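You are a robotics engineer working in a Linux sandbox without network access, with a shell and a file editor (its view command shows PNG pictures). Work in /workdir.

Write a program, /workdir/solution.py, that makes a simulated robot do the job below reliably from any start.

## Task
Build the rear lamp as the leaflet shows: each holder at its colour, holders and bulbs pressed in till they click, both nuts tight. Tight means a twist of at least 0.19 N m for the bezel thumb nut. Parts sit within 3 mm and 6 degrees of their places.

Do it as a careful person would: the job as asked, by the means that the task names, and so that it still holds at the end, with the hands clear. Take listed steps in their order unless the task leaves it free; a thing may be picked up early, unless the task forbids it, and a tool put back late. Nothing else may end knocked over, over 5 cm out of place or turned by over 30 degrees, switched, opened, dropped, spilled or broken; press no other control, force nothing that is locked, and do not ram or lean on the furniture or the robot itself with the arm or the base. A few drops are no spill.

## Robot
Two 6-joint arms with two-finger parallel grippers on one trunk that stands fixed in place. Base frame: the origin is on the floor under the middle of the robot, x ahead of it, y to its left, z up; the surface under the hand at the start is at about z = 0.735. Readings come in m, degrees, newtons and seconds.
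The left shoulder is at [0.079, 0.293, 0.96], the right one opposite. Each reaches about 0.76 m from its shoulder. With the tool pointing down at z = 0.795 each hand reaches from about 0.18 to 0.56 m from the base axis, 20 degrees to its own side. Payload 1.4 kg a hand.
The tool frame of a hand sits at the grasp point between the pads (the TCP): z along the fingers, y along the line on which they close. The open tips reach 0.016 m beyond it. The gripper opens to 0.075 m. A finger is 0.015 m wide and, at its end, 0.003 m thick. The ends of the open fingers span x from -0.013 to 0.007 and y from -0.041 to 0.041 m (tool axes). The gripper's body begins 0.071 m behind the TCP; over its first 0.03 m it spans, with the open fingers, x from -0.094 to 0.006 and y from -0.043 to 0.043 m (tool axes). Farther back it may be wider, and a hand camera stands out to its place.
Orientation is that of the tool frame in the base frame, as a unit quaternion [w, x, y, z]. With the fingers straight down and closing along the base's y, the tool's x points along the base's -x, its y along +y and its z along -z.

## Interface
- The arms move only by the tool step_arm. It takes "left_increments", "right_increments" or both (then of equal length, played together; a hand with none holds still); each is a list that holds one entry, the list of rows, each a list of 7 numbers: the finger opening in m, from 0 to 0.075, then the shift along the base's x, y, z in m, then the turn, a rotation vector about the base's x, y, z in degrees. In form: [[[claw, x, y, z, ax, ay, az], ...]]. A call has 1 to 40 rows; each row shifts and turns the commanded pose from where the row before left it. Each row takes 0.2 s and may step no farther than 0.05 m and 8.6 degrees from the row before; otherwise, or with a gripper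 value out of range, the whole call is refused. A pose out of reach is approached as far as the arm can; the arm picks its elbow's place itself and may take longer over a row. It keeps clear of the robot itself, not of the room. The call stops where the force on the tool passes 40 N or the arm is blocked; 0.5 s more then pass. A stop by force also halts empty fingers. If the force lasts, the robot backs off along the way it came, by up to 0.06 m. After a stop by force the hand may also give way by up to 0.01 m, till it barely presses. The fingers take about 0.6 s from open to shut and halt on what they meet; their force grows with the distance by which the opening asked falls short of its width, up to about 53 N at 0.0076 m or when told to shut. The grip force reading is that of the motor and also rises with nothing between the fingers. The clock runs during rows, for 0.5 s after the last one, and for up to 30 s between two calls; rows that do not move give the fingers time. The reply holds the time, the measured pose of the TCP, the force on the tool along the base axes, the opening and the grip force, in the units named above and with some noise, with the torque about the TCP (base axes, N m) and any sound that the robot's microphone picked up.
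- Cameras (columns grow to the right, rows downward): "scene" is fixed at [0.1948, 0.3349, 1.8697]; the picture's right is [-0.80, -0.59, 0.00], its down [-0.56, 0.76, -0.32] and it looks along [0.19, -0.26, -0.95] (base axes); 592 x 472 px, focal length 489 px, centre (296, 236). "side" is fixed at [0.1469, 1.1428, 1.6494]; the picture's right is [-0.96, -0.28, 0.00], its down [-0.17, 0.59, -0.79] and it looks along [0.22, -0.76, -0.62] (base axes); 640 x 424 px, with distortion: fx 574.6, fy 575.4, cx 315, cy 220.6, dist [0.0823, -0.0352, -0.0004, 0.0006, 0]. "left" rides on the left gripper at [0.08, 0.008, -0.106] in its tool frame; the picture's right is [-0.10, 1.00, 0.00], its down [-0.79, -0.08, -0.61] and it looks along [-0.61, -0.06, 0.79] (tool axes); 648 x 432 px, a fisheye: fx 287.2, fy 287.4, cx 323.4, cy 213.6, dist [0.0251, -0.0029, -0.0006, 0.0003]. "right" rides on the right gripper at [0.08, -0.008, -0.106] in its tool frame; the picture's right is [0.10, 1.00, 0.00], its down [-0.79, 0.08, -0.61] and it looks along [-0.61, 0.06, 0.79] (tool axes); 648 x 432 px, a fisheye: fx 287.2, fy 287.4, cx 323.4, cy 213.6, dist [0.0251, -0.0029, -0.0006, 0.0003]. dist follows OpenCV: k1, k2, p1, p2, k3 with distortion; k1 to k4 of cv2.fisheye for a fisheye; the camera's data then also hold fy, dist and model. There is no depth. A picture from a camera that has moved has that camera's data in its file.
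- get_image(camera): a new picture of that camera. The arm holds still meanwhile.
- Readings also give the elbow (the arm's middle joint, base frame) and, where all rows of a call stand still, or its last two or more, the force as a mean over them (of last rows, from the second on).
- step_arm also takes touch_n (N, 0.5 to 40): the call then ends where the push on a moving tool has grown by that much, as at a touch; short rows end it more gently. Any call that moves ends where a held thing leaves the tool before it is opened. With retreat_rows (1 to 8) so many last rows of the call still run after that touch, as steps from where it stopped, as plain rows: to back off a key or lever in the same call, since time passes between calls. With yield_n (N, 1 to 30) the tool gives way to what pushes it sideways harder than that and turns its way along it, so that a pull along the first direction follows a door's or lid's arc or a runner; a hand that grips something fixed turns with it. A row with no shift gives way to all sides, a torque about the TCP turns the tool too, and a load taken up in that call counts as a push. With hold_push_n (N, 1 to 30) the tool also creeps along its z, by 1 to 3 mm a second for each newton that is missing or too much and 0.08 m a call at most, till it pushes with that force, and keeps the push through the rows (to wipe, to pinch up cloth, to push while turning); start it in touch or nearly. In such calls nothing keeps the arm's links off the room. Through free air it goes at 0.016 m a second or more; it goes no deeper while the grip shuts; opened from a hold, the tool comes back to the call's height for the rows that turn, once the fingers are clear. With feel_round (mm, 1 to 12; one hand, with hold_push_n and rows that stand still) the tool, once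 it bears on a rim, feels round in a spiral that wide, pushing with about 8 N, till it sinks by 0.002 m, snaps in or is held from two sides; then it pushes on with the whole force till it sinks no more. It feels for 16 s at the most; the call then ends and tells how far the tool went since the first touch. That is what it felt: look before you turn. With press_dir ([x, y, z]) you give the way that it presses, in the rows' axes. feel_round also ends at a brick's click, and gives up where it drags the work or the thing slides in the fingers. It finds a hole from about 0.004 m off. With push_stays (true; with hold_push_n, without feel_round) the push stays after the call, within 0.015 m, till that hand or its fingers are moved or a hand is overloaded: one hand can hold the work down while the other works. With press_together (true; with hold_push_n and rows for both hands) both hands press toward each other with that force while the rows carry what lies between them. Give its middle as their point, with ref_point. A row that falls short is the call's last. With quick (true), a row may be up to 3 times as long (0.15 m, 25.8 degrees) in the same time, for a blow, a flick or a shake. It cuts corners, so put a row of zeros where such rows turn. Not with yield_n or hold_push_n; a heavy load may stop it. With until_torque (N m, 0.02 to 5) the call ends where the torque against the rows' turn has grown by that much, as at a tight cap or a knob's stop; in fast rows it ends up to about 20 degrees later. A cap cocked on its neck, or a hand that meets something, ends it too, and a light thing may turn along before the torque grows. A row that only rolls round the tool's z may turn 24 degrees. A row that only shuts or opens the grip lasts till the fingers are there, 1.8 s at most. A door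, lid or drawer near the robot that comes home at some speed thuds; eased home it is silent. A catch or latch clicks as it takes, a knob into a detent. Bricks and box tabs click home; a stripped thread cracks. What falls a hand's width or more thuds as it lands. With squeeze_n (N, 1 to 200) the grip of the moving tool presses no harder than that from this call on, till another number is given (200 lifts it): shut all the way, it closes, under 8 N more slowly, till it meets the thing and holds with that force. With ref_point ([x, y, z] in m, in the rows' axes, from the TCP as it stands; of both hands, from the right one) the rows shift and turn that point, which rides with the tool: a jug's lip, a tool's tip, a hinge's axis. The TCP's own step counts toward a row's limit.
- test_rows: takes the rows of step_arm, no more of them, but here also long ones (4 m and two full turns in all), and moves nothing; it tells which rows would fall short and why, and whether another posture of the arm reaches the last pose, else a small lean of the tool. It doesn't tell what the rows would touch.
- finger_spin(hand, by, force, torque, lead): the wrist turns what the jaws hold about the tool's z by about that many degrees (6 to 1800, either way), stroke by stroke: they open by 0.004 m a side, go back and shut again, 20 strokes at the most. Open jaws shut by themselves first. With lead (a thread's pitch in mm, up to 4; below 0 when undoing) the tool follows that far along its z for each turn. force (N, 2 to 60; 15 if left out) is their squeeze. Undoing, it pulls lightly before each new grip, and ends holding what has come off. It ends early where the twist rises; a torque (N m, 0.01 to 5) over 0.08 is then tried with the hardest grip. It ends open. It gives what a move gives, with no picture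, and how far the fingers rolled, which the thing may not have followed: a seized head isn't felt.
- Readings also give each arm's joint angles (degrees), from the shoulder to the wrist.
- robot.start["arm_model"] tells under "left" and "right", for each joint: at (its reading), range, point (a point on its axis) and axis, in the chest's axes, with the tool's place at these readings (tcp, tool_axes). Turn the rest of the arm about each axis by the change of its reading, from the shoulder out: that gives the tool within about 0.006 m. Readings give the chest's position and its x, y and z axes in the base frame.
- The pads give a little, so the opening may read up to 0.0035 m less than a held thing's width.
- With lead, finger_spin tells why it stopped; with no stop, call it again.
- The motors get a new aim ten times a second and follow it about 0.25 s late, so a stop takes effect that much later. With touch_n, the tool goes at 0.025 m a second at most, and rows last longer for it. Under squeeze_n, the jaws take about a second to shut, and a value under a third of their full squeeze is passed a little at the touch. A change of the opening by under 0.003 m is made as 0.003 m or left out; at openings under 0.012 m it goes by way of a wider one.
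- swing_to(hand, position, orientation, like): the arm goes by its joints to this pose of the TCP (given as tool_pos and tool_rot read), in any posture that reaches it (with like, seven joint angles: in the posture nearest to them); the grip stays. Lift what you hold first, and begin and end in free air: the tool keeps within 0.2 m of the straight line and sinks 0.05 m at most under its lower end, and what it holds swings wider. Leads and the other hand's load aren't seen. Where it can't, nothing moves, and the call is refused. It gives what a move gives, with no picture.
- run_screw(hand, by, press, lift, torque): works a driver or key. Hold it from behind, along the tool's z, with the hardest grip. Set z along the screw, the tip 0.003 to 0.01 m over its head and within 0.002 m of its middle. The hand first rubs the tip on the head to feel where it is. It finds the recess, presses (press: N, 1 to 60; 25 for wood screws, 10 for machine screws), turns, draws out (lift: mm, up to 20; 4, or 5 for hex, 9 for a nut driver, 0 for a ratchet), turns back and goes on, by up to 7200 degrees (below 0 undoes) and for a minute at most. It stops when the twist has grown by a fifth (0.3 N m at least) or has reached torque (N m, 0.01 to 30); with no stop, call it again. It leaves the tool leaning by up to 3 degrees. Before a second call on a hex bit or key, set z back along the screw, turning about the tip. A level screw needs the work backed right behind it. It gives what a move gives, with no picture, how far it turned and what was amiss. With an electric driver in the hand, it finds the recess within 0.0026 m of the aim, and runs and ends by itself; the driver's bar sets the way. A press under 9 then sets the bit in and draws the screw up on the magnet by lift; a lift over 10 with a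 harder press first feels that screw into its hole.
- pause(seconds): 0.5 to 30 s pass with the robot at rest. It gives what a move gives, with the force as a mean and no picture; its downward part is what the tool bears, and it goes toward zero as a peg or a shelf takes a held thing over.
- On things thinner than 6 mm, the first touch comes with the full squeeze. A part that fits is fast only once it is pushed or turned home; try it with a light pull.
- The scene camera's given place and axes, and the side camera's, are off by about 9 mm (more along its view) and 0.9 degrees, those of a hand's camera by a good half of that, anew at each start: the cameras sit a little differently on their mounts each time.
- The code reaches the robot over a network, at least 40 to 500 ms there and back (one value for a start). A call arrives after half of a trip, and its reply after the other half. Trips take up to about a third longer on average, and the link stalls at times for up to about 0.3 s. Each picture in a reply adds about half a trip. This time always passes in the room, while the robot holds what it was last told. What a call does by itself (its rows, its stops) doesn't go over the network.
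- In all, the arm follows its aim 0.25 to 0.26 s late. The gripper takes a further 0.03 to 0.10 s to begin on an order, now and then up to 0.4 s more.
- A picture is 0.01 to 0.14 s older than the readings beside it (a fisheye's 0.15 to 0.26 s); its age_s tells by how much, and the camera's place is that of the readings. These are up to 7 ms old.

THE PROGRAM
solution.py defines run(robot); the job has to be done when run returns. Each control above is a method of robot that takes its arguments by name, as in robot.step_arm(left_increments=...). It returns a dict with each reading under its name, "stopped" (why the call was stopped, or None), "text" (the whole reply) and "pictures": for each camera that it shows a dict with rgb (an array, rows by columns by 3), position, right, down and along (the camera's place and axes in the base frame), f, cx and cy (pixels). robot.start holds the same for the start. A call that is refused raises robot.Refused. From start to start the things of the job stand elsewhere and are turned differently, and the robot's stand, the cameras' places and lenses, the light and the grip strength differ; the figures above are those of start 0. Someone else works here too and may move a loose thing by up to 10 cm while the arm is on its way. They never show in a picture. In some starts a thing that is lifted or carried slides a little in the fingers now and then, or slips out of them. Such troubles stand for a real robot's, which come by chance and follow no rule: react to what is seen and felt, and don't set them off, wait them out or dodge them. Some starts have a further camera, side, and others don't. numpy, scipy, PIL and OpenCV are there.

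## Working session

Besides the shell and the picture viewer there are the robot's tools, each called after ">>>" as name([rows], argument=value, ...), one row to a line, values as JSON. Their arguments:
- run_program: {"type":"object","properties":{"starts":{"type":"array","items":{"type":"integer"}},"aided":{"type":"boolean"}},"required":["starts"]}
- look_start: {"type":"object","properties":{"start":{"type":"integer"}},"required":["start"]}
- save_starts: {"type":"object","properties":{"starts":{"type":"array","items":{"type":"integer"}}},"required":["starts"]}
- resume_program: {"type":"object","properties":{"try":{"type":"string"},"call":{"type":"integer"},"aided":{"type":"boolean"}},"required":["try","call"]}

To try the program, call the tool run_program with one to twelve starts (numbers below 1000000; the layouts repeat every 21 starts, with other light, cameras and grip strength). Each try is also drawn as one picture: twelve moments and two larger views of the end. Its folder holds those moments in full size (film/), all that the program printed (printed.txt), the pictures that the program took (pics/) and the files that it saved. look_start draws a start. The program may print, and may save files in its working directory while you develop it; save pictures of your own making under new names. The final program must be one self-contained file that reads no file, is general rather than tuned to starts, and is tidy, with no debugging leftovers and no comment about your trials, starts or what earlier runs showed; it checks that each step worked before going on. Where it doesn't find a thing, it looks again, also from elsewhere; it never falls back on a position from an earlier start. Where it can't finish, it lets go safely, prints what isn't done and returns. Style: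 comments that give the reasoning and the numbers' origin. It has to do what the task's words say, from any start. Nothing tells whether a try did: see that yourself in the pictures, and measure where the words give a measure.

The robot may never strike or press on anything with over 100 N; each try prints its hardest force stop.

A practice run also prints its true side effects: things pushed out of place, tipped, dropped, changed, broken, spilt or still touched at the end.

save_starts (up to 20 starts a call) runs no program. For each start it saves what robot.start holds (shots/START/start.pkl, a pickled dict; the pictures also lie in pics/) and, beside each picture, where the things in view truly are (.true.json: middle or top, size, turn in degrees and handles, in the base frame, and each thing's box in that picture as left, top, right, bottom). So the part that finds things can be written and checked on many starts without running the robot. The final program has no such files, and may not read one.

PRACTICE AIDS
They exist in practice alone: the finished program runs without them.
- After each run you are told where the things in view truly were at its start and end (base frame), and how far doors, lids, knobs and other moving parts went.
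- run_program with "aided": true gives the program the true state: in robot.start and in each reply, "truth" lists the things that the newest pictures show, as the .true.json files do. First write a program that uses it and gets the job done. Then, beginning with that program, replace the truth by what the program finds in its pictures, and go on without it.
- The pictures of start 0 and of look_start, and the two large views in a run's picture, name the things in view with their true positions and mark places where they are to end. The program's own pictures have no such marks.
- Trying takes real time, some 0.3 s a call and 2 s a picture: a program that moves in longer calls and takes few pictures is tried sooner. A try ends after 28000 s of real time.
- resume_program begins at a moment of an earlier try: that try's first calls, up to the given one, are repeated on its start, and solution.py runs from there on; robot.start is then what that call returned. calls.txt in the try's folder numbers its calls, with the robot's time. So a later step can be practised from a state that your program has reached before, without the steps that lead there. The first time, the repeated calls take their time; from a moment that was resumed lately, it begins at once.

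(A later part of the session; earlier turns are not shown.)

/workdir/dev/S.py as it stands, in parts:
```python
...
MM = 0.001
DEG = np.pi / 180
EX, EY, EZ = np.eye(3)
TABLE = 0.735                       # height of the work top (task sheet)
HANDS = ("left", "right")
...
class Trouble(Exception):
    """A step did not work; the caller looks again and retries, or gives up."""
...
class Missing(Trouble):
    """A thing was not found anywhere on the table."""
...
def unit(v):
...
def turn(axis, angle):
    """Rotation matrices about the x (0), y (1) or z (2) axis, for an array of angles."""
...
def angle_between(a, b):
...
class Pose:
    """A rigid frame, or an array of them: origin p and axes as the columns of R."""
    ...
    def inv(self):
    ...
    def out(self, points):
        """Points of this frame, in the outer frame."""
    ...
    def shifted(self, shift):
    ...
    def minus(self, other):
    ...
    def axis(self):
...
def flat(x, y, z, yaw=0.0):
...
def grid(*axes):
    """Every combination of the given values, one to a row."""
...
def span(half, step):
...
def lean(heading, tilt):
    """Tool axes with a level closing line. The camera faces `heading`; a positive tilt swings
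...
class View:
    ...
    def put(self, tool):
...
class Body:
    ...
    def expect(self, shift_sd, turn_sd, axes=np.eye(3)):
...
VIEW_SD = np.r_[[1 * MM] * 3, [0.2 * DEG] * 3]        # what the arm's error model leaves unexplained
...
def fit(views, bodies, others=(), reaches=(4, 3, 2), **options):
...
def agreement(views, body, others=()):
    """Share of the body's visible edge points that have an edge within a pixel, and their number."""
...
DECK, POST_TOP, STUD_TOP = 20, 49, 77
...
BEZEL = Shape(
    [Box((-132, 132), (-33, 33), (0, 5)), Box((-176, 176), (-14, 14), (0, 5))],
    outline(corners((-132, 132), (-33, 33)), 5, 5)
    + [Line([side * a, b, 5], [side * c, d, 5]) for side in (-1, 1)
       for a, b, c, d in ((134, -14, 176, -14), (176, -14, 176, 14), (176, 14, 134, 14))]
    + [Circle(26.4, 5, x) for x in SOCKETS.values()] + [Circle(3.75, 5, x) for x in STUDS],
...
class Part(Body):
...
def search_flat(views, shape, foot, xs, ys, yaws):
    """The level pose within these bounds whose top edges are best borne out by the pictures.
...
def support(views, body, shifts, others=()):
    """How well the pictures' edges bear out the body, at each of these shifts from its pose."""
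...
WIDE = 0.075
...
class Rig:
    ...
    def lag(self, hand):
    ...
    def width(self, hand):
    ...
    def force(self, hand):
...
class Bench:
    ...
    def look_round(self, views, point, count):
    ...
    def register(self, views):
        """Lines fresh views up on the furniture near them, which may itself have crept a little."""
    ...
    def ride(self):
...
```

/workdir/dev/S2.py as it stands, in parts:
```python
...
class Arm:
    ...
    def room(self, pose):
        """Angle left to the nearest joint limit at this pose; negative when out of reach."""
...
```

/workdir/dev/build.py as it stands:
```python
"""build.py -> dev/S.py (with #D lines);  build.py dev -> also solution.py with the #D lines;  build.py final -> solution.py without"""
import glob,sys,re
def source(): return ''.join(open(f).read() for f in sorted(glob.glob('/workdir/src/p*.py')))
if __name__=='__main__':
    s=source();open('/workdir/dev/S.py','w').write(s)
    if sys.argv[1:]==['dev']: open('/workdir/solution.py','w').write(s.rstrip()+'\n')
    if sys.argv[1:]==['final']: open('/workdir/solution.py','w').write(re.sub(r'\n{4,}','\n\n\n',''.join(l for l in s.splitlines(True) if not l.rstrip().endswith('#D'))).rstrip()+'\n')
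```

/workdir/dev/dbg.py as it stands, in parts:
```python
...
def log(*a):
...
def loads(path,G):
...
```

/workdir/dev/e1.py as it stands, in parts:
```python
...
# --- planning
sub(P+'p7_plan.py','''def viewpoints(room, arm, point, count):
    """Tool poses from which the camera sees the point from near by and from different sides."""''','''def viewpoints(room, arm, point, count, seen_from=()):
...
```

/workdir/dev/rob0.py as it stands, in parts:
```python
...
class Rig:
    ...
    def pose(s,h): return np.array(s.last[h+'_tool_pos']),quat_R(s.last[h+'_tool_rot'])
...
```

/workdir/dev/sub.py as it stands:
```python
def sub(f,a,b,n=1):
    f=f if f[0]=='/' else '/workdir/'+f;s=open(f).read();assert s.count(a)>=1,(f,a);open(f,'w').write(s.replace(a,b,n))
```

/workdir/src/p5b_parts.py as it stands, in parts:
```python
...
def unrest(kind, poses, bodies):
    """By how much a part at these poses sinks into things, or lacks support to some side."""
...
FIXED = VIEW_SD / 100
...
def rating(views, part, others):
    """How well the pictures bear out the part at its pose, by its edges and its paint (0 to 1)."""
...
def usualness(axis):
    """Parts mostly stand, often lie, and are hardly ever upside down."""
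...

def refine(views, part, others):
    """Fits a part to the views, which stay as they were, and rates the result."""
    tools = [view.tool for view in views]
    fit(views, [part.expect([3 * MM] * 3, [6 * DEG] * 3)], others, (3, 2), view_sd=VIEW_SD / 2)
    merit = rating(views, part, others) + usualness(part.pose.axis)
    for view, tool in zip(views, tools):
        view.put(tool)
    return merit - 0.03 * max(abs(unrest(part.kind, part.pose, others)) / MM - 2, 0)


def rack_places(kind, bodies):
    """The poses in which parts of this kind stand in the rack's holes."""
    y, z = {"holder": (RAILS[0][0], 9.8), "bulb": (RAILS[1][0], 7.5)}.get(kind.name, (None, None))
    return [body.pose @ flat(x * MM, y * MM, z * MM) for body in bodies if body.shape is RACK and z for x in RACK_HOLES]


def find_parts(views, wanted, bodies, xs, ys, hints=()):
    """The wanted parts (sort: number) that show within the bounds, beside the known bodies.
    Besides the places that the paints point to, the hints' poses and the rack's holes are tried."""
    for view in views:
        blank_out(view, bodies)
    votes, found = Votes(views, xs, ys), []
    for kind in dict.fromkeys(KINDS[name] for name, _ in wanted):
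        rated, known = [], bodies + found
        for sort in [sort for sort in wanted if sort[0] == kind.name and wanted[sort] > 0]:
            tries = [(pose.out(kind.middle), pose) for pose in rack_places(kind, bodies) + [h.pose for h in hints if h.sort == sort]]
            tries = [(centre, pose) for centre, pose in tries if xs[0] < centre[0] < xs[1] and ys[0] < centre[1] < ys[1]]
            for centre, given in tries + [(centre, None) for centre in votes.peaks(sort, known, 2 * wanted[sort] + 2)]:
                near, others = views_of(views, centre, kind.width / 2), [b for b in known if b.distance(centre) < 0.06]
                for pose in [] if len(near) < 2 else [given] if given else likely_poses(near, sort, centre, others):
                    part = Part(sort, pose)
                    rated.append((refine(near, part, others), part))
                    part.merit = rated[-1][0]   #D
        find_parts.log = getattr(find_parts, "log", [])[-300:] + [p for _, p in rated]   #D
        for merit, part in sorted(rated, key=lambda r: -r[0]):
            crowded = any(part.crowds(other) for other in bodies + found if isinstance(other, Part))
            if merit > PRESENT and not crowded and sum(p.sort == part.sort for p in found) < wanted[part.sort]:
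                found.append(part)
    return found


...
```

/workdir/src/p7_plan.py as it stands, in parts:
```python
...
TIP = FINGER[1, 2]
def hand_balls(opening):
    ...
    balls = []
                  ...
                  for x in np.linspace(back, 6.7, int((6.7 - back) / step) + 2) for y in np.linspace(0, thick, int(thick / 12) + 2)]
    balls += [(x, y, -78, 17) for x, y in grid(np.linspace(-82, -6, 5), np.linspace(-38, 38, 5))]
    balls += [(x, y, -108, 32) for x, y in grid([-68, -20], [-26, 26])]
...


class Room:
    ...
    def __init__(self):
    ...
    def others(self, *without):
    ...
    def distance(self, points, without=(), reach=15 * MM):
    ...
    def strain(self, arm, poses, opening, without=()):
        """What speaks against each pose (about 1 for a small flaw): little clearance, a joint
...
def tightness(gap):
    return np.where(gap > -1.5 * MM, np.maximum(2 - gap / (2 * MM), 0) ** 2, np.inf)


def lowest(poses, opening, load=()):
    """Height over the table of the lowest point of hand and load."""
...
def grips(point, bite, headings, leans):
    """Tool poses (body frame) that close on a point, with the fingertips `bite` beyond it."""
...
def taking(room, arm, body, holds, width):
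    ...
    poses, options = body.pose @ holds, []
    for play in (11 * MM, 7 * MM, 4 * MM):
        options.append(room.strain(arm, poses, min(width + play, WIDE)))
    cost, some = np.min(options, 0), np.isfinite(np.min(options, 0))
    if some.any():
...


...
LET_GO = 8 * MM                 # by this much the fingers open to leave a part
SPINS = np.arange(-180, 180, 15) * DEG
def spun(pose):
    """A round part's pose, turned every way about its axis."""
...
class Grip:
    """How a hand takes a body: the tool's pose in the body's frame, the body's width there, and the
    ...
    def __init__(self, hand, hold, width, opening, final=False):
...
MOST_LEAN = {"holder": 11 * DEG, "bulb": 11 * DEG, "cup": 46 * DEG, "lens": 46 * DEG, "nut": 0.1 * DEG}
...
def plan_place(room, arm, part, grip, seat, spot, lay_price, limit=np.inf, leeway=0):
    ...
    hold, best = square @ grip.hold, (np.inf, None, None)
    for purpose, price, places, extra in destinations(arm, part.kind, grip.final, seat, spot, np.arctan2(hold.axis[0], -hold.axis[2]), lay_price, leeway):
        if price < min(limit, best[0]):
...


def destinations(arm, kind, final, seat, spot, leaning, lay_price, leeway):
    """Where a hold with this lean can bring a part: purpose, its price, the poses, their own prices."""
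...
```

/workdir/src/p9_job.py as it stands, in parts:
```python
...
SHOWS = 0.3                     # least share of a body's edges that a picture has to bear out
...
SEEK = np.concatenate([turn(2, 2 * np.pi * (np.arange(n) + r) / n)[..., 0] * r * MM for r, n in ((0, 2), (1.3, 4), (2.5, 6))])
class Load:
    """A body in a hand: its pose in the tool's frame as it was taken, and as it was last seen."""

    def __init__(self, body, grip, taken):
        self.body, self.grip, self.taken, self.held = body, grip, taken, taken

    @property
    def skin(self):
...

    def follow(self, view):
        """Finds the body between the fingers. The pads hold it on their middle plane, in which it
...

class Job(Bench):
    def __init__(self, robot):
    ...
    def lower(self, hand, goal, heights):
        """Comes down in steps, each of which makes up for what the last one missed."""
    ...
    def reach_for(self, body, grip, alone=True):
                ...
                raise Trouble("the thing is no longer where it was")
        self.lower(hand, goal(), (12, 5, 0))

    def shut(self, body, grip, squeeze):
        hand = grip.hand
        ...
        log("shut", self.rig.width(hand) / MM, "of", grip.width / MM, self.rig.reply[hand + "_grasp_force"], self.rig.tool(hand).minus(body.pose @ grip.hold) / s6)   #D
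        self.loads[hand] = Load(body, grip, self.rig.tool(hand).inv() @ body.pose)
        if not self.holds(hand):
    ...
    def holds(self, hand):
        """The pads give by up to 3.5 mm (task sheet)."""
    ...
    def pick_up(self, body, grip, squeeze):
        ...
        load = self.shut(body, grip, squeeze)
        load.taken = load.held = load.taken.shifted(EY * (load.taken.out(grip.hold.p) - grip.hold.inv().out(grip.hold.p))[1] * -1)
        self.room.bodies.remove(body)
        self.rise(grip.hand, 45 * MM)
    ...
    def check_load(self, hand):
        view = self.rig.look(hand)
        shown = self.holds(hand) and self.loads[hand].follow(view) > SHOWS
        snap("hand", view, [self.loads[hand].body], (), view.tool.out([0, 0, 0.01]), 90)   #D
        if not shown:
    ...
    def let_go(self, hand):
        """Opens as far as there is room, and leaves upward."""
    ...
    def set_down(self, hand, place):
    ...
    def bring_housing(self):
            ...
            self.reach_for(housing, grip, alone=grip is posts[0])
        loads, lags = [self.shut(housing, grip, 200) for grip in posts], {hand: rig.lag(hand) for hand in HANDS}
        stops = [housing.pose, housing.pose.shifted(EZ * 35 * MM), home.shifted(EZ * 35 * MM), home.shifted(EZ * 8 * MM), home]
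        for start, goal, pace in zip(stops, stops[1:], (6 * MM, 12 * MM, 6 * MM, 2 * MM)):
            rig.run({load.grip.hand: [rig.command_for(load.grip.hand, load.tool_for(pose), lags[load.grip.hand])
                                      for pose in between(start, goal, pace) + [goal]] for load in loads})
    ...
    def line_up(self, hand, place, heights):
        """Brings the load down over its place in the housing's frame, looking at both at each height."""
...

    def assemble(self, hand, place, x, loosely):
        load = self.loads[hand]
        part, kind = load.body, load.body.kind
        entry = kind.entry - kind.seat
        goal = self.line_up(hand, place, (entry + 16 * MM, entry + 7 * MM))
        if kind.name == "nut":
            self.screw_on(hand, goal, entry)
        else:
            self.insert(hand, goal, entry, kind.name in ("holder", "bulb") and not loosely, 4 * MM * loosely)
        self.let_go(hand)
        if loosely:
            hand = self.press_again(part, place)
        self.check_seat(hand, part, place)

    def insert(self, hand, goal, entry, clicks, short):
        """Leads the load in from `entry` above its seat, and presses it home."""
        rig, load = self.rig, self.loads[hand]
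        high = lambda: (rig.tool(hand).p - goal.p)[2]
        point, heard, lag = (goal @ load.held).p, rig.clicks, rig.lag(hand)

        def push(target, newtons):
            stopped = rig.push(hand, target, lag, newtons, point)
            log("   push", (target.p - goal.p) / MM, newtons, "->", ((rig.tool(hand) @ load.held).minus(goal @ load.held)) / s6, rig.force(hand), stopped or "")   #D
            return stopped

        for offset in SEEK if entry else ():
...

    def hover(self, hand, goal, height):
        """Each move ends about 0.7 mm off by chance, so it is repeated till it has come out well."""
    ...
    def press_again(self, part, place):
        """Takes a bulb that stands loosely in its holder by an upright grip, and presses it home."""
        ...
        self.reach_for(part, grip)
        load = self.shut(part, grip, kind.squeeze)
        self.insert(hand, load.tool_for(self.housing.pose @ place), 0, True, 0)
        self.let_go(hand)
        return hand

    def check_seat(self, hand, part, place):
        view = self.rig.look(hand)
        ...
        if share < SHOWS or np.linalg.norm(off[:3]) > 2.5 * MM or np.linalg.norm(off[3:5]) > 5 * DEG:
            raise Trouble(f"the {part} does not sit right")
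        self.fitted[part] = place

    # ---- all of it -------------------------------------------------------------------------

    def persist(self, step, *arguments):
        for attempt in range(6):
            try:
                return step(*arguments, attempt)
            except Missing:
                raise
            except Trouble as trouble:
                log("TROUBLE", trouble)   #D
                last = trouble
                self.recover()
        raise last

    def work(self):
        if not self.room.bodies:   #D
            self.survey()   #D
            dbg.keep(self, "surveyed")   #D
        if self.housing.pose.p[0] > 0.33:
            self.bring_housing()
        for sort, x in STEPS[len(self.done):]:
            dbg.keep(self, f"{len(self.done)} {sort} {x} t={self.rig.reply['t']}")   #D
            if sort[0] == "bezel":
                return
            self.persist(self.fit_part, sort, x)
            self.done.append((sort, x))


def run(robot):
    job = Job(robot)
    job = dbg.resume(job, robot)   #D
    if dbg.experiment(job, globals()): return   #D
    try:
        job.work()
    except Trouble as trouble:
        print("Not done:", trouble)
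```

View /workdir/tmp/m.png

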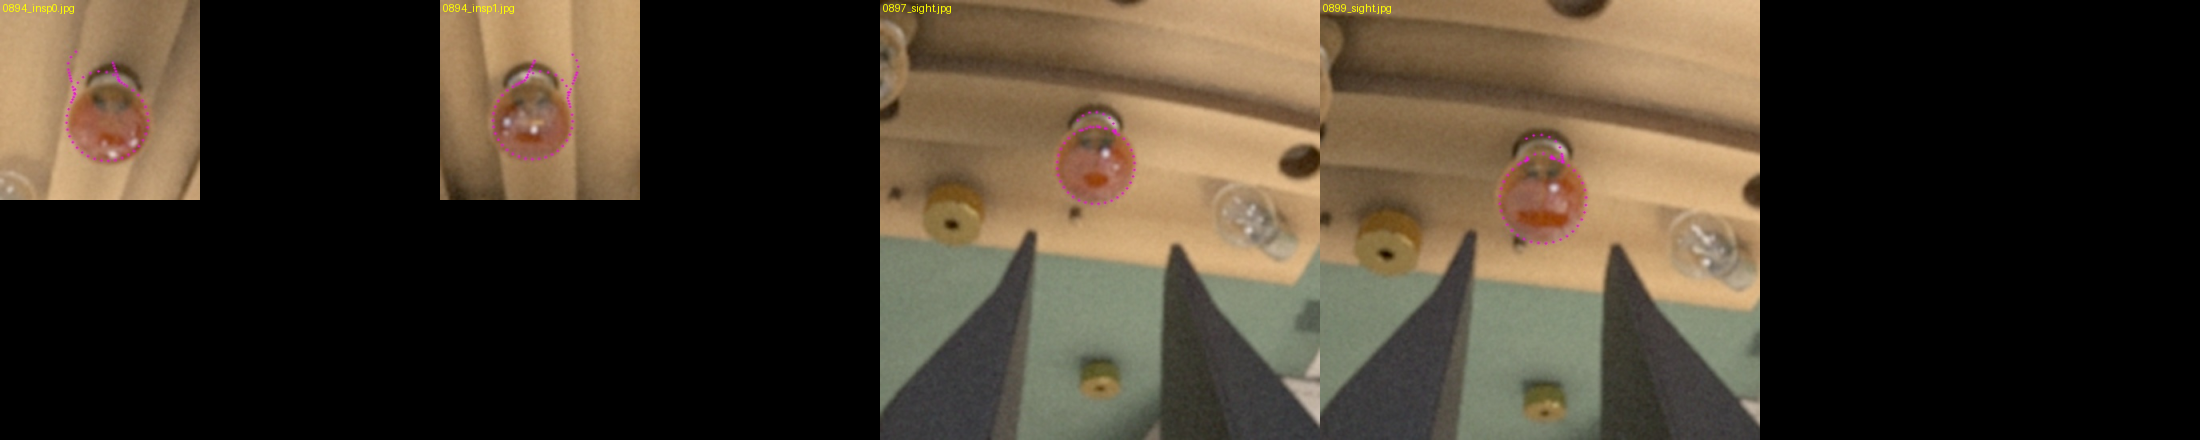

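```bash
cd /workdir/dev && cat > e2.py <<'EOF'
from sub import sub
def cut(f,a,b,new):
    f='/workdir/src/'+f;s=open(f).read();i=s.index(a);j=s.index(b,i) if b else len(s);open(f,'w').write(s[:i]+new+s[j:])
if __name__=='__main__':
  cut('p5b_parts.py','def refine(','def rack_places(','''def refine(views, part, others, resting=False):
    """Fits a part to the views, which stay as they were, and rates the result. One that rests
    squarely on something keeps its height and tilt, and is the likelier for it."""
    tools = [view.tool for view in views]
    part.expect(*(([3 * MM, 3 * MM, 0.2 * MM], [0.2 * DEG, 0.2 * DEG, 8 * DEG]) if resting else ([3 * MM] * 3, [6 * DEG] * 3)))
    fit(views, [part], others, (3, 2), view_sd=VIEW_SD / 2)
    merit = rating(views, part, others) + usualness(part.pose.axis) + 0.06 * resting
    for view, tool in zip(views, tools):
        view.put(tool)
    return merit - 0.04 * max(abs(unrest(part.kind, part.pose, others)) / MM - 1.2, 0)


def at_rest(kind, pose, bodies):
    """The pose set square on what is under it, standing or lying, if it is near such a rest."""
    tilt = min((0, kind.lies, np.pi), key=lambda tilt: abs(np.arccos(np.clip(pose.axis[2], -1, 1)) - tilt))
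    R, pivot = turn(2, np.arctan2(*pose.axis[1::-1])) @ turn(1, tilt), EZ * kind.grips[0]
    heights = span(6 * MM, 0.4 * MM)[:, None] * EZ
    poses = Pose(pose.out(pivot) - R @ pivot + heights, np.tile(R, (len(heights), 1, 1)))
    wobble = np.abs(unrest(kind, poses, bodies))
    return poses[wobble.argmin()] if wobble.min() < 1 * MM and angle_between(R[:, 2], pose.axis) < 25 * DEG else None


def candidates(views, sort, pose, others):
    """The part fitted freely from this pose and, where it can, set square: (merit, part) for each."""
    free = Part(sort, pose)
    found = [(refine(views, free, others), free)]
    square = at_rest(free.kind, pose, others) or at_rest(free.kind, free.pose, others)
    if square:
        part = Part(sort, square)
        found.append((refine(views, part, others, True), part))
    for merit, part in found: part.merit = merit   #D
    return found


''')
  sub('src/p5b_parts.py','''                    part = Part(sort, pose)
                    rated.append((refine(near, part, others), part))
                    part.merit = rated[-1][0]   #D
''','''                    rated += candidates(near, sort, pose, others)
''')
  sub('src/p7_plan.py','balls += [(x, y, -78, 17)','balls += [(x, y, -78, 20)')
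  sub('src/p7_plan.py','''    for play in (11 * MM, 7 * MM, 4 * MM):
        options.append(room.strain(arm, poses, min(width + play, WIDE)))''','''    for play, price in ((11 * MM, 0), (7 * MM, 0.7), (4 * MM, 2.5)):
        options.append(room.strain(arm, poses, min(width + play, WIDE)) + price)''')
  sub('src/p7_plan.py','np.where(gap > -1.5 * MM,','np.where(gap > -1 * MM,')
  sub('src/p7_plan.py','destinations(arm, part.kind, grip.final,','destinations(room, arm, part, grip.final,')
  cut('p7_plan.py','def destinations(',None,'''def destinations(room, arm, part, final, seat, spot, leaning, lay_price, leeway):
    """Where a hold with this lean can bring a part: purpose, its price, the poses, their own prices."""
    kind = part.kind
    if final and abs(leaning) < MOST_LEAN[kind.name] + leeway:
        yield "home", abs(leaning), spun(seat), 0
    elif final and kind.name == "bulb" and abs(leaning) < 66 * DEG:
        yield "loose", 1.5 + (leaning < 0), spun(seat), 0       # leaning backward, the globe hides the holder
    # The hand can lean by some 40 degrees either way before it meets the table, which is hardly enough
    # to stand up a lying part. Let go a little askew, the part rights itself: it would topple at 25.
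    for askew in np.array([0, 6, 12]) * DEG if kind.name != "bulb" and abs(leaning) < 66 * DEG else ():
        R = turn(2, SPINS) @ turn(1, np.sign(leaning) * askew)
        yield "stand", 2.5 + 20 * leeway + (askew / (9 * DEG)) ** 2, set_on(kind, spot, R), 0
    if abs(leaning) > 25 * DEG:
        places = set_on(kind, spot, turn(2, SPINS) @ turn(1, np.sign(leaning) * kind.lies))
        toward = np.arctan2(places.axis[:, 1], places.axis[:, 0]) + np.pi
        after = places.out(EZ[None] * kind.grips[0])[:, 0], lean(toward, 40 * DEG)       # the hold that will stand it up
        after = Pose(after[0] - after[1][..., 2] * (TIP - kind.bite), after[1])
        yield "lay", lay_price + 20 * leeway, places, np.minimum(room.strain(arm, after, kind.width + LET_GO, [part]), 6) - 0.8


def set_on(kind, spot, R):
    """The poses with these axes at which a part touches the table with its middle over the spot."""
    return Pose(spot - R @ kind.middle - EZ * ((kind.skin - kind.middle) @ R[0, 2]).min(), R)


''')
  cut('p9_job.py','    def follow(','class Job(','''    def fitted(self, view, guess, start):
        tool, body = view.tool, self.body
        body.pose = tool @ guess
        body.expect([1 * MM, 0.4 * MM, 1 * MM], [1 * DEG, 1.5 * DEG, 1 * DEG], tool.R).pose = tool @ start
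        fit([view], [body], view_sd=FIXED, reaches=(3, 2))
        view.put(tool)
        return agreement([view], body)[0], tool.inv() @ body.pose

    def follow(self, view):
        """Finds the body between the fingers. The pads hold it on their middle plane, in which it
        may slide and turn. One camera hardly sees a slide along its line of sight, so there it is
        taken to have gone the way its weight pulls; and only a much better fit is believed."""
        body, tool, centre = self.body, view.tool, self.held.out(self.grip.hold.out([0, 0, TIP / 2]))
        share, held = self.fitted(view, self.taken, self.held)
        slides, tries = np.arange(-3, 13, 0.75)[:, None] * MM * unit(-tool.R[2] * [1, 0, 1]), []
        for pitch in span(24 * DEG, 4 * DEG):
            turned = Pose(centre, turn(1, pitch)) @ Pose(-centre) @ self.held
            body.pose = tool @ turned
            score = support([view], body, slides @ tool.R.T) - 0.003 * (np.linalg.norm(slides, axis=1) / MM + abs(pitch) / DEG)
            tries.append((score.max(), turned.shifted(slides[score.argmax()])))
        start = max(tries, key=lambda t: t[0])[1]
        if np.linalg.norm(start.p - held.p) > 1.5 * MM:
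            better, slid = self.fitted(view, start, start)
            log("SLID?", share, better, slid.minus(self.held) / s6)   #D
            if better > max(share + 0.15, 0.5):
                log("SLID")   #D
                share, held, self.taken = better, slid, start
        self.held, body.pose = held, tool @ held
        log("in hand", share, self.held.minus(self.taken) / s6, dbg.truth(body, tool))   #D
        return share


''')
  cut('p9_job.py','        self.lower(hand, goal(), (12, 5, 0))','    def shut(','''        self.hover(hand, goal(), 11 * MM)
        self.lower(hand, goal(), (4, 0))
        if (self.rig.tool(hand).p - goal().p)[2] > 2 * MM:
            self.lower(hand, goal(), (0,))
        if (self.rig.tool(hand).p - goal().p)[2] > 3 * MM:
            raise Trouble("the hand has met something on its way down")

''')
  sub('src/p9_job.py','''        load.taken = load.held = load.taken.shifted(EY * (load.taken.out(grip.hold.p) - grip.hold.inv().out(grip.hold.p))[1] * -1)
''','''        load.taken = load.held = load.taken.shifted(-EY * load.taken.out(grip.hold.p)[1])       # the pads centre it
''')
  sub('src/p9_job.py','''        shown = self.holds(hand) and self.loads[hand].follow(view) > SHOWS
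''','''        shown = self.holds(hand) and self.loads[hand].follow(view) > 0.2
''')
  cut('p9_job.py','    def assemble(','    def insert(','''    def assemble(self, hand, place, x, loosely):
        part = self.loads[hand].body
        kind, entry = part.kind, part.kind.entry - part.kind.seat
        goal = self.line_up(hand, place, (entry + 16 * MM, entry + 7 * MM))
        if kind.name == "nut":
            self.screw_on(hand, goal, entry)
        elif kind.name in ("holder", "bulb"):
            goal = self.insert(hand, goal, entry)
            home = not loosely and self.press(hand, goal)
            if loosely:
                self.push(hand, goal.shifted(EZ * 3 * MM), 2)
                self.ease(hand)
            self.let_go(hand)
            if not (home or self.press_again(part, place) or self.press_again(part, place)):
                raise Trouble(f"the {part} does not click")
        else:
            goal = self.insert(hand, goal, entry)
            self.push(hand, goal, 3)
            self.ease(hand)
            self.let_go(hand)
            self.check_seat(hand, part, place)
        self.fitted[part] = place
        self.ride()

''')
  cut('p9_job.py','    def insert(','    def hover(','''    def push(self, hand, goal, newtons):
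        """Leads the load to where it is with the tool at this pose, and on with this force."""
        load = self.loads[hand]
        stopped = self.rig.push(hand, goal, load.lag, newtons, (goal @ load.held).out(load.body.shape.middle))
        log("   push", ((goal @ load.held).p[2] - TABLE) / MM, newtons, "->", (self.rig.tool(hand) @ load.held).minus(goal @ load.held) / s6, self.rig.force(hand), stopped or "")   #D
        return stopped

    def ease(self, hand):
        """Takes the force off, or the hand would spring down as it opens."""
        self.push(hand, self.rig.tool(hand), 0)

    def insert(self, hand, goal, entry):
        """Feels for the way in, `entry` above the seat. Returns the goal as it has been felt."""
        rig, load = self.rig, self.loads[hand]
        for offset in SEEK:
            target = goal.shifted(offset)
            self.hover(hand, target, entry + 2.5 * MM)
            load.lag = rig.lag(hand)
            self.push(hand, target.shifted(EZ * (entry - 2 * MM)), 0)
            self.push(hand, target.shifted(EZ * max(entry - 7 * MM, 0)), 9 if load.body.kind.name == "holder" else 2)
            if (rig.tool(hand).p - goal.p)[2] < entry - 3 * MM:
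                return goal.shifted((rig.tool(hand).p - goal.p) * [0.5, 0.5, 0] + offset / 2)
            self.push(hand, target.shifted(EZ * (entry + 6 * MM)), 0)
        raise Trouble(f"the {load.body} does not go in")

    def press(self, hand, goal):
        """Presses harder and harder till it clicks; push fits take up to 25 N (task sheet)."""
        heard = self.rig.clicks
        for newtons in (10, 15, 20, 25, 30, 35):
            if self.push(hand, goal, newtons) or self.rig.clicks > heard:
                break
        self.ease(hand)
        return self.rig.clicks > heard

''')
  cut('p9_job.py','''        load = self.shut(part, grip, kind.squeeze)
        self.insert(''','    def check_seat(','''        load = self.shut(part, grip, kind.squeeze)
        home = self.press(hand, self.rig.tool(hand).shifted(-EZ * 3 * MM))
        self.let_go(hand)
        return home

''')
  sub('src/p9_job.py','''        load = self.shut(part, grip, kind.squeeze)
        home''','''        self.shut(part, grip, kind.squeeze)
        home''')
  sub('src/p9_job.py','''            raise Trouble(f"the {part} does not sit right")
        self.fitted[part] = place
''','''            raise Trouble(f"the {part} does not sit right")

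    def screw_on(self, hand, goal, entry):
        self.hover(hand, goal, entry + 2.5 * MM)
        self.loads[hand].lag = self.rig.lag(hand)
        dbg.keep(self, "nut over stud")   #D
        raise Missing("stop")

    # ---- the bezel -------------------------------------------------------------------------

    def find_bezel(self):
        bezel = self.bezel
        for half, turning in ((0.01, 3 * DEG), (0.13, 40 * DEG)):
            old, views = bezel.pose, []
            for x, y in grid(span(0.1, 0.1), span(half, 0.12)):
                self.look_round(views, old.out([x, y, 0]), 2)
            self.register(views)
            found = [search_flat(views, BEZEL, z, old.p[0] + np.array([-half, half]), old.p[1] + np.array([-half, half]), old.yaw + span(turning, 0.7 * DEG))
                     for z in {old.p[2], TABLE}]
            for body in found:
                fit(views, [body], self.room.others(bezel))
            share, body = max(((agreement(views, body, self.room.others(bezel))[0], body) for body in found), key=lambda f: f[0])
            log("bezel", share, body.pose.p * 1000, body.pose.yaw / DEG)   #D
            if share > 0.55:
                bezel.pose = body.pose
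                return
        raise Missing("the bezel is not to be found")

    def fit_bezel(self, attempt):
        """On the lamp the lenses fill its holes, so it has to be held across its width. An arm can
        do that only near by: from the rest it is first fetched by its middle web."""
        bezel, seat = self.bezel, flat(0, 0, POST_TOP * MM)
        for _ in range(2):
            self.find_bezel()
            places = self.housing.pose @ seat @ Pose(np.zeros((2, 3)), turn(2, [0, np.pi]))
            cost, grip, place = plan_carry(self.room, self.arms.values(), bezel, ACROSS_BEZEL, 66 * MM, places)
            log("across", cost)   #D
            if cost < 8:
                self.pick_up(bezel, grip, 200)
                return self.lay_bezel(grip.hand, self.housing.pose.inv() @ place)
            cost, grip, place = plan_carry(self.room, self.arms.values(), bezel, BY_WEB, 18 * MM, *bezel_spots(self.room, self.arms.values(), bezel))
            log("web", cost, place and place.p, place and place.yaw / DEG)   #D
            if grip is None:
                break
            self.pick_up(bezel, grip, 200)
            self.set_down(grip.hand, place)
            bezel.pose = flat(*bezel.pose.p[:2], TABLE, bezel.pose.yaw)
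            dbg.keep(self, "bezel staged")   #D
        raise Trouble("the bezel cannot be gripped")

    def lay_bezel(self, hand, place):
        entry, load = (STUD_TOP - POST_TOP) * MM, self.loads[hand]
        goal = self.line_up(hand, place, (entry + 16 * MM, entry + 7 * MM))
        self.hover(hand, goal, entry + 2.5 * MM)
        load.lag = self.rig.lag(hand)
        dbg.keep(self, "bezel over studs")   #D
        raise Missing("stop")
''')
  sub('src/p9_job.py','''            if sort[0] == "bezel":
                return
            self.persist(self.fit_part, sort, x)
''','''            self.persist(*([self.fit_bezel] if sort[0] == "bezel" else [self.fit_part, sort, x]))
''')
  sub('src/p9_job.py','''    def __init__(self, body, grip, taken):
        self.body, self.grip, self.taken, self.held = body, grip, taken, taken
''','''    def __init__(self, body, grip, taken, lag):
        self.body, self.grip, self.taken, self.held = body, grip, taken, taken
        self.lag = lag                   # of the arm's joints, before the load last touched anything
''')
  sub('src/p9_job.py','Load(body, grip, self.rig.tool(hand).inv() @ body.pose)','Load(body, grip, self.rig.tool(hand).inv() @ body.pose, self.rig.lag(hand))')
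  sub('src/p9_job.py','''        loads, lags = [self.shut(housing, grip, 200) for grip in posts], {hand: rig.lag(hand) for hand in HANDS}''','''        loads = [self.shut(housing, grip, 200) for grip in posts]''')
  sub('src/p9_job.py','lags[load.grip.hand])','load.lag)')
  open('/workdir/src/p7_plan.py','a').write('''# Holds on the bezel, a plate of 5 mm: across its width, with the fingertips just over what it lies
# on, and through its two middle holes, which lets the hand lean as far as the reach needs.
ACROSS_BEZEL = grips(EZ * 2.5 * MM, 2 * MM, [0, np.pi], np.array([-7, -3, 3]) * DEG)
BY_WEB = grips(EZ * 2.5 * MM, 5 * MM, [np.pi / 2, -np.pi / 2], np.arange(0, 54, 3) * DEG)


def plan_carry(room, arms, body, holds, width, places, extra=0):
    """The best hand, hold and place for carrying a flat body: cost, grip and place."""
    best = np.inf, None, None
    for arm in arms:
        poses, opening = body.pose @ holds, min(width + 11 * MM, WIDE)
        cost = room.strain(arm, poses.shifted(EZ * 3 * MM), opening, [body])
        for k in np.argsort(cost)[:4]:
            if cost[k] < best[0]:
                lifted = places.shifted(EZ * max(0, -lowest(places[:1] @ holds[k], width)[0]))
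                total = cost[k] + room.strain(arm, (lifted @ holds[k]).shifted(EZ * 3 * MM), opening, [body]) + extra
                if total.min() < best[0]:
                    best = total.min(), Grip(arm.hand, holds[k], width, opening), lifted[total.argmin()]
    return best


def bezel_spots(room, arms, bezel):
    """Bare places on the table where the bezel can be taken across its width, and their prices."""
    x, y, yaw = grid(np.arange(0.39, 0.48, 0.015), span(0.24, 0.03), bezel.pose.yaw + span(45 * DEG, 7.5 * DEG)).T
    places = Pose(np.c_[x, y, np.full(len(x), TABLE)], turn(2, yaw))
    rim = places.out(bezel.skin[bezel.skin[:, 2] > 0]) + EZ * 20 * MM
    free = np.minimum(np.min([body.distance(rim - EZ * 20 * MM).min(1) for body in room.others(bezel)], 0), 25 * MM)
    keep = np.nonzero(free > max(free.max() - 10 * MM, 3 * MM))[0]
    after = np.min([room.strain(arm, (places[keep] @ ACROSS_BEZEL[k]).shifted(EZ * 4 * MM), WIDE, [bezel]) for arm in arms for k in (0, 3)], 0)
    return places[keep], after + (25 * MM - free[keep]) / (10 * MM)


''')
  sub('src/p7_plan.py','''    rim = places.out(bezel.skin[bezel.skin[:, 2] > 0]) + EZ * 20 * MM
    free = np.minimum(np.min([body.distance(rim - EZ * 20 * MM).min(1)''','''    rim = places.out(bezel.skin[bezel.skin[:, 2] > 0])
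    free = np.minimum(np.min([body.distance(rim).min(1)''')
EOF
python3 e2.py && cat >> dbg.py <<'EOF'
TRUTH=[None]
_heard=heard
def heard(r,control):
    _heard(r,control)
    if r.get('truth'): TRUTH[0]=r['truth']
def truth(body,tool):
    T=TRUTH[0]
    if not T: return ''
    T=T['things'] if isinstance(T,dict) else T
    m=body.pose.out(body.kind.middle) if hasattr(body,'kind') else body.middle
    t=min(T,key=lambda t:np.linalg.norm(np.array(t['centre'])-m));d=np.array(t['centre'])-m
    if np.linalg.norm(d)>0.035: return ''
    return f"TRUE d {np.round(d*1000,1)} tilt {t.get('tilt')} mine {np.degrees(np.arccos(min(1,body.pose.axis[2]))):.1f}"
EOF
python3 build.py dev && python3 -c "import S" && rm -f ../tmp/resume && echo ok
```

```text
ok
```

>>> run_program(starts=[0], aided=true)

```text
start 0: the program ran to its end; ended at 1653 s after 932 calls; force stops 0; side effects: none; picture: runs/017_start0/film.png
truly, at the start (base frame, m): rear lamp housing middle [0.45, 0.015, 0.771], turned -90.0 degrees; reflector cup middle [0.471, 0.544, 0.754], turned 21.0 degrees; amber lens middle [0.534, 0.418, 0.763], turned -180.0 degrees; reflector cup middle [0.446, 0.418, 0.757], turned -180.0 degrees; red lens middle [0.691, 0.311, 0.754], turned -146.0 degrees; reflector cup middle [0.446, 0.342, 0.757], turned -180.0 degrees; red lens middle [0.557, 0.512, 0.763], turned 13.0 degrees; reflector cup middle [0.461, 0.243, 0.757], turned 167.0 degrees; clear lens middle [0.566, 0.234, 0.76], turned -2.0 degrees; lamp bezel middle [0.578, -0.002, 0.761], turned -83.0 degrees; orange bulb holder middle [0.418, -0.185, 0.746], turned 106.0 degrees; amber flasher bulb middle [0.485, -0.312, 0.768], turned 0.0 degrees; red bulb holder middle [0.369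, -0.411, 0.747], turned 31.0 degrees; clear signal bulb middle [0.522, -0.447, 0.754], turned -36.0 degrees; blue bulb holder middle [0.423, -0.556, 0.747], turned 107.0 degrees; clear signal bulb middle [0.459, -0.383, 0.768], turned 142.0 degrees
truly, at the end (base frame, m): rear lamp housing middle [0.311, 0.005, 0.771], turned -91.0 degrees; reflector cup middle [0.31, -0.096, 0.768], turned 176.0 degrees; amber lens middle [0.534, 0.418, 0.763], turned -180.0 degrees; reflector cup middle [0.311, -0.029, 0.768], turned -123.0 degrees; red lens middle [0.691, 0.311, 0.754], turned -146.0 degrees; reflector cup middle [0.312, 0.039, 0.768], turned 16.0 degrees; red lens middle [0.557, 0.512, 0.763], turned 13.0 degrees; reflector cup middle [0.313, 0.107, 0.768], turned -60.0 degrees; clear lens middle [0.566, 0.234, 0.76], turned -2.0 degrees; lamp bezel middle [0.578, -0.002, 0.761], turned -83.0 degrees; orange bulb holder middle [0.313, 0.107, 0.76], turned 164.0 degrees; amber flasher bulb middle [0.313, 0.107, 0.784], turned 23.0 degrees; red bulb holder middle [0.312, 0.039, 0.76], turned 47.0 degrees; clear signal bulb middle [0.311, -0.029, 0.784], turned -177.0 degrees; blue bulb holder middle [0.311, -0.029, 0.76], turned 4.0 degrees; clear signal bulb middle [0.459, -0.383, 0.768], turned 142.0 degrees
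Not done: the cameras cannot get a look at the place
```

```bash
cd /workdir/runs/017_start0 && grep -E "checkpoint|TROUBLE|SEAT|SLID|purpose|grip |>>|in hand|found.*bulb" out.txt | cut -c1-150 | sed 's/  */ /g'; grep -c push out.txt
```

```text
[155] found amber bulb [ 473.13 -310.79 766.67] tilt 0.04 merit 0.70
[155] found clear bulb [ 507.74 -238.54 754.57] tilt 81.00 merit 0.64
[155] found clear bulb [ 509.49 -446.92 754.58] tilt 80.95 merit 0.57
[155] found clear bulb [815.24 182.38 747.7 ] tilt 81.06 merit 0.46
[155] checkpoint surveyed
[199] checkpoint 0 ('holder', 'orange') -102 t=392.4
[207] grip right cost 10.53 tilt 10.00 opening 33.80
[223] in hand 0.68 [ 0.03 0.19 -0.07 -0. 1.81 -0.52] TRUE d [13.6 -2.2 -1.9] tilt 89 mine 87.8
[223] purpose lay
[225] in hand 0.65 [-0.69 0.24 0.49 -0.01 1.81 -0.39] TRUE d [11.8 -1. -0.7] tilt 92 mine 90.2
[238] grip right cost 5.70 tilt 45.09 opening 33.80
[253] >> step_arm stopped in row 7 (right hand): the held thing left the tool; the commanded pose is now the measured one
[253] TROUBLE a move was stopped (stopped in row 7 (right hand): the held thing left the tool; the commanded pose is now the measured one)
[263] grip right cost 5.69 tilt 45.11 opening 33.80
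[277] SLID? 0.75 0.68 [ 1.76 -0.04 1.61 0.16 4.67 0.15]
[277] in hand 0.75 [ 0.14 -0.22 0.43 0.3 0.56 0.3 ] TRUE d [12.6 -2.4 -0.2] tilt 90 mine 89.0
[277] purpose stand
[279] in hand 0.73 [-0.37 -0.27 0.99 0.2 0.08 0.21] TRUE d [10.9 0.5 -1.9] tilt 7 mine 6.6
[292] grip right cost 0.00 tilt 0.12 opening 33.80
[304] SLID? 0.72 0.64 [ 0.32 0.28 1.88 0.47 0.25 -0. ]
[304] in hand 0.72 [ 1.14 0.05 -0.13 0.45 0.14 -0. ] TRUE d [11.6 -1.3 0.2] tilt 1 mine 1.0
[304] purpose home
[307] SLID? 0.56 0.37 [ 1.6 -0.09 -1.02 -0.16 3.86 0. ]
[307] in hand 0.56 [ 1.15 0.18 -0.32 0.31 -0.21 0. ] TRUE d [12. -1. 0.] tilt 1 mine 0.5
[309] SLID? 0.46 0.46 [ 1.24 -0.35 -0.47 0.47 2.1 -0.01]
[309] in hand 0.46 [ 0.91 0.26 -0.09 0.22 -0.32 0. ] TRUE d [11.8 -0.8 0.4] tilt 1 mine 0.4
[315] >> step_arm heard: snap
[318] checkpoint 1 ('holder', 'red') -34 t=614.0
[326] grip right cost 7.87 tilt 31.46 opening 33.80
[342] in hand 0.84 [ 0.26 0.17 -0.92 -0.17 -0.08 0.29] TRUE d [12.5 0.1 -2.4] tilt 90 mine 90.9
[342] purpose stand
[344] SLID? 0.87 0.98 [-1.85 -0.08 0.79 0.01 -7.77 -0.01]
[344] in hand 0.87 [ 0.11 0.02 -0.55 -0.06 0.67 0.1 ] TRUE d [11.7 -2.1 0.9] tilt 11 mine 13.1
[357] grip right cost 0.00 tilt 0.06 opening 33.80
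[373] SLID? 0.71 0.54 [ 1.31 -0.06 -1.19 -0.01 2.73 0. ]
[373] in hand 0.71 [-0.02 -0.11 -0.46 0.6 -0.31 0. ] TRUE d [12.2 -1.2 -1.1] tilt 1 mine 0.7
[373] purpose home
[376] in hand 0.53 [-0.11 0.08 -0.41 -0.14 -0.48 -0. ] TRUE d [14.3 -0.9 -0. ] tilt 1 mine 0.6
[378] SLID? 0.52 0.48 [ 3.12 0.06 0.03 -0.13 9.3 0.01]
[378] in hand 0.52 [-0.2 -0.01 -0.44 0.08 -0.5 0. ] TRUE d [14. -1.7 -0.9] tilt 1 mine 0.4
[388] >> step_arm heard: snap
[391] checkpoint 2 ('holder', 'blue') 34 t=742.8
[399] grip right cost 5.50 tilt 44.99 opening 33.80
[415] SLID? 0.82 0.75 [ 2.36 -0.02 1.76 0.07 4.58 0.06]
[415] in hand 0.82 [ 0.42 0.04 0.24 0.03 -0.18 0.04] TRUE d [10.7 0.1 -0.2] tilt 90 mine 89.8
[415] purpose stand
[417] SLID? 0.86 0.83 [ 1.51 -0.13 1.94 0.22 4.11 0.15]
[417] in hand 0.86 [ 0.47 -0.11 0.2 0.26 -0.61 0.26] TRUE d [ 9.8 -0.6 0.6] tilt 1 mine 1.1
[430] grip right cost 0.00 tilt 0.05 opening 33.80
[444] in hand 0.69 [-0.15 -0.42 -0.27 1.06 -0.57 0.01] TRUE d [11.8 -0.5 0.4] tilt 3 mine 2.1
[444] purpose home
[447] in hand 0.48 [-0.58 -0.26 -0.42 0.61 -0.88 0.01] TRUE d [13.4 -1.5 1.1] tilt 0 mine 0.5
[449] SLID? 0.47 0.32 [ 2.7 -0.18 0.14 -0.23 8.56 0.01]
[449] in hand 0.47 [-0.71 -0.26 -0.28 0.41 -0.84 0.01] TRUE d [12.5 -1.8 0.5] tilt 0 mine 0.7
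[455] >> step_arm heard: snap
[458] checkpoint 3 ('holder', 'white') 102 t=861.7
[466] grip right cost 0.00 tilt 0.03 opening 33.80
[479] in hand 0.69 [ 0.29 0.16 -0.82 -0.27 0.03 -0. ] 
[479] purpose home
[482] in hand 0.72 [ 0.1 -0.1 -0.37 0.06 0.15 0. ] 
[484] in hand 0.68 [-0.18 -0.11 -0.22 0.09 -0.18 0. ] 
[494] >> step_arm heard: snap
[497] checkpoint 4 ('cup', 'grey') -102 t=931.1
[506] grip left cost 0.00 tilt 0.46 opening 61.40
[520] SLID? 0.38 0.82 [-1.3 -0.03 -0.69 -0.38 -0.77 -0. ]
[520] SLID
[520] in hand 0.82 [-1.26 -0.03 1.56 -0.38 -0.77 -0. ] TRUE d [13. 0.8 -0.2] tilt 1 mine 2.1
[520] purpose home
[523] in hand 0.75 [-1.14 -0.03 1.2 -0.28 -0.75 -0. ] TRUE d [12.2 -0.2 -0.7] tilt 2 mine 0.1
[525] in hand 0.71 [-1.11 -0.05 1.19 -0.28 -0.76 -0. ] TRUE d [12. 0.5 -0.2] tilt 2 mine 0.1
[534] SEAT grey cup [-0.24 -0.03 0.07 -0.36 0.55 0.02] 0.64
[534] checkpoint 5 ('cup', 'grey') -34 t=995.9
[542] grip left cost 0.00 tilt 0.01 opening 61.40
[556] in hand 0.79 [ 0.18 0.12 0.04 -0.43 0.28 0. ] TRUE d [13.3 0.6 -0. ] tilt 1 mine 0.6
[556] purpose home
[559] in hand 0.68 [ 0.27 0.08 -0.25 -0.29 0.34 0. ] TRUE d [13. 0.6 -0.1] tilt 1 mine 0.5
[561] in hand 0.72 [ 0.28 0.08 -0.28 -0.25 0.41 0. ] TRUE d [12.2 -0.4 -0. ] tilt 1 mine 0.1
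[572] SEAT grey cup [ 0.51 0.15 0.33 -0.53 0.39 0.01] 0.69
[572] checkpoint 6 ('cup', 'grey') 34 t=1056.5
[580] grip left cost 0.00 tilt 0.25 opening 61.40
[592] in hand 0.80 [-0.81 0.04 -0. -0.22 -0.94 -0.01] TRUE d [14.5 -0.2 -0.3] tilt 1 mine 0.4
[592] purpose home
[595] in hand 0.78 [-1.06 0. 0.12 0.06 -1.31 -0. ] TRUE d [12.7 -0.5 -0.4] tilt 1 mine 0.5
[597] in hand 0.78 [-0.99 0.03 0.02 0.01 -1.28 -0. ] TRUE d [12.9 -0.6 -0.7] tilt 1 mine 0.0
[609] SEAT grey cup [ 0.16 0.23 1.37 -0.05 -0.82 -0.01] 0.75
[609] checkpoint 7 ('cup', 'grey') 102 t=1116.9
[617] grip left cost 0.09 tilt 13.82 opening 61.40
[631] in hand 0.44 [-0.29 -0.04 0.72 -0.5 -0.12 -0. ] TRUE d [12.1 -2.3 -0.1] tilt 15 mine 13.9
[631] purpose home
[634] SLID? 0.62 0.61 [ 0.99 0.25 0.83 0.05 0.46 -0. ]
[634] in hand 0.62 [ 0.99 0.15 0.53 -0.92 1.88 0.02] TRUE d [12.1 -0.6 0.6] tilt 2 mine 1.8
[636] SLID? 0.66 0.66 [ 0.37 0.16 -0.47 -0.46 -2.28 0. ]
[636] in hand 0.66 [ 1.77 0.28 -0.19 -1.28 2.34 0.04] TRUE d [12.6 -0.7 -0.2] tilt 0 mine 1.2
[648] SEAT grey cup [ 0.26 0.5 -0.24 1.98 -0.37 0.14] 0.65
[648] checkpoint 8 ('bulb', 'amber') -102 t=1180.5
[657] found amber bulb [ 473.16 -311.13 766.63] tilt 0.13 merit 0.69 [ 0.03 -0.34 -0.04]
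[657] grip right cost 0.00 tilt 0.13 opening 35.00
[671] in hand 0.66 [-0.29 -0.14 -0.86 0.54 -0.98 0.01] TRUE d [11.2 -0.2 -1. ] tilt 1 mine 1.2
[671] purpose home
[674] SLID? 0.70 0.49 [ 6.92 -0.09 -0.82 -0.09 12.75 0.01]
[674] in hand 0.70 [-0.58 0.06 -0.24 0.5 0.45 -0. ] TRUE d [10.4 -0.8 0.4] tilt 0 mine 1.8
[676] in hand 0.67 [-0.7 0.2 -0.23 0.16 0.65 0. ] TRUE d [ 9.8 -0.3 0.6] tilt 2 mine 0.7
[686] >> step_arm heard: snap
[689] checkpoint 9 ('bulb', 'clear') -34 t=1256.4
[697] found clear bulb [ 507.92 -239.31 754.51] tilt 81.00 merit 0.68 [ 0.18 -0.77 -0.06]
[697] grip right cost 9.07 tilt 1.00 opening 25.80
[714] in hand 0.65 [ 0.04 -0.08 0.55 0.05 1.06 0.23] 
[714] purpose lay
[716] SLID? 0.44 0.49 [ 0.3 -0.03 3.52 0.06 0.46 0.3 ]
[716] in hand 0.44 [0.04 0.01 0.88 0.06 1.06 0.31] 
[729] found clear bulb [ 308.98 -479.98 745.58] tilt 81.06 merit 0.51 [-1.21 0.76 0.01]
[729] grip right cost 3.39 tilt 41.06 opening 35.00
[742] SLID? 0.47 0.34 [-2.81 0.08 3.27 -0.62 0.23 0.52]
[742] in hand 0.47 [ 0.1 -0.03 -0.48 0.03 -0.61 -0.02] 
[742] purpose loose
[745] SLID? 0.47 0.39 [-4.1 -0.27 2.68 0.01 -7.7 -0.01]
[745] in hand 0.47 [-0.05 -0.14 0.3 0.06 -0.24 -0.05] 
[747] in hand 0.48 [-0.09 -0.14 0.4 -0.05 -0.06 0.05] 
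[782] >> step_arm heard: snap
[785] checkpoint 10 ('bulb', 'clear') 34 t=1416.3
[793] found clear bulb [ 509.58 -447.65 754.55] tilt 81.02 merit 0.55 [ 0.1 -0.72 -0.03]
[793] grip right cost 9.07 tilt 1.02 opening 25.80
[809] SLID? 0.65 0.65 [-0.02 0.1 1.63 -0.1 -3.95 -0.72]
[809] in hand 0.65 [0.06 0.02 0.41 0.03 0.23 0.2 ] TRUE d [11.2 -0.3 -0.4] tilt 81 mine 80.0
[809] purpose lay
[811] in hand 0.50 [0.53 0.09 0.9 0.08 0.67 0.44] TRUE d [12.3 1.4 1.4] tilt 82 mine 80.5
[824] found clear bulb [ 306.58 -477.9 745.53] tilt 81.07 merit 0.56 [-2.07 0.86 0.24]
[824] grip right cost 3.43 tilt 41.07 opening 35.00
[837] in hand 0.48 [-0.21 -0.18 0.13 0.07 -0.76 -0.06] TRUE d [11.4 -1.6 -0.9] tilt 81 mine 80.1
[837] purpose loose
[840] SLID? 0.50 0.53 [ -7.81 -0.2 5.39 0.22 -15.67 -0.13]
[840] in hand 0.50 [-0.04 0.26 0.2 -0.18 0.31 0.16] TRUE d [13.1 -1.5 -0.4] tilt 4 mine 1.3
[842] in hand 0.57 [ 0.18 0.12 0.26 0.39 -0.06 -0.33] TRUE d [11.6 -0.1 0. ] tilt 4 mine 0.7
[917] >> step_arm heard: snap
[920] checkpoint 11 ('bulb', 'clear') 102 t=1639.1
[922] TROUBLE the cameras cannot get a look at the place
[924] TROUBLE the cameras cannot get a look at the place
[926] TROUBLE the cameras cannot get a look at the place
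[928] TROUBLE the cameras cannot get a look at the place
[930] TROUBLE the cameras cannot get a look at the place
[932] TROUBLE the cameras cannot get a look at the place
89
```

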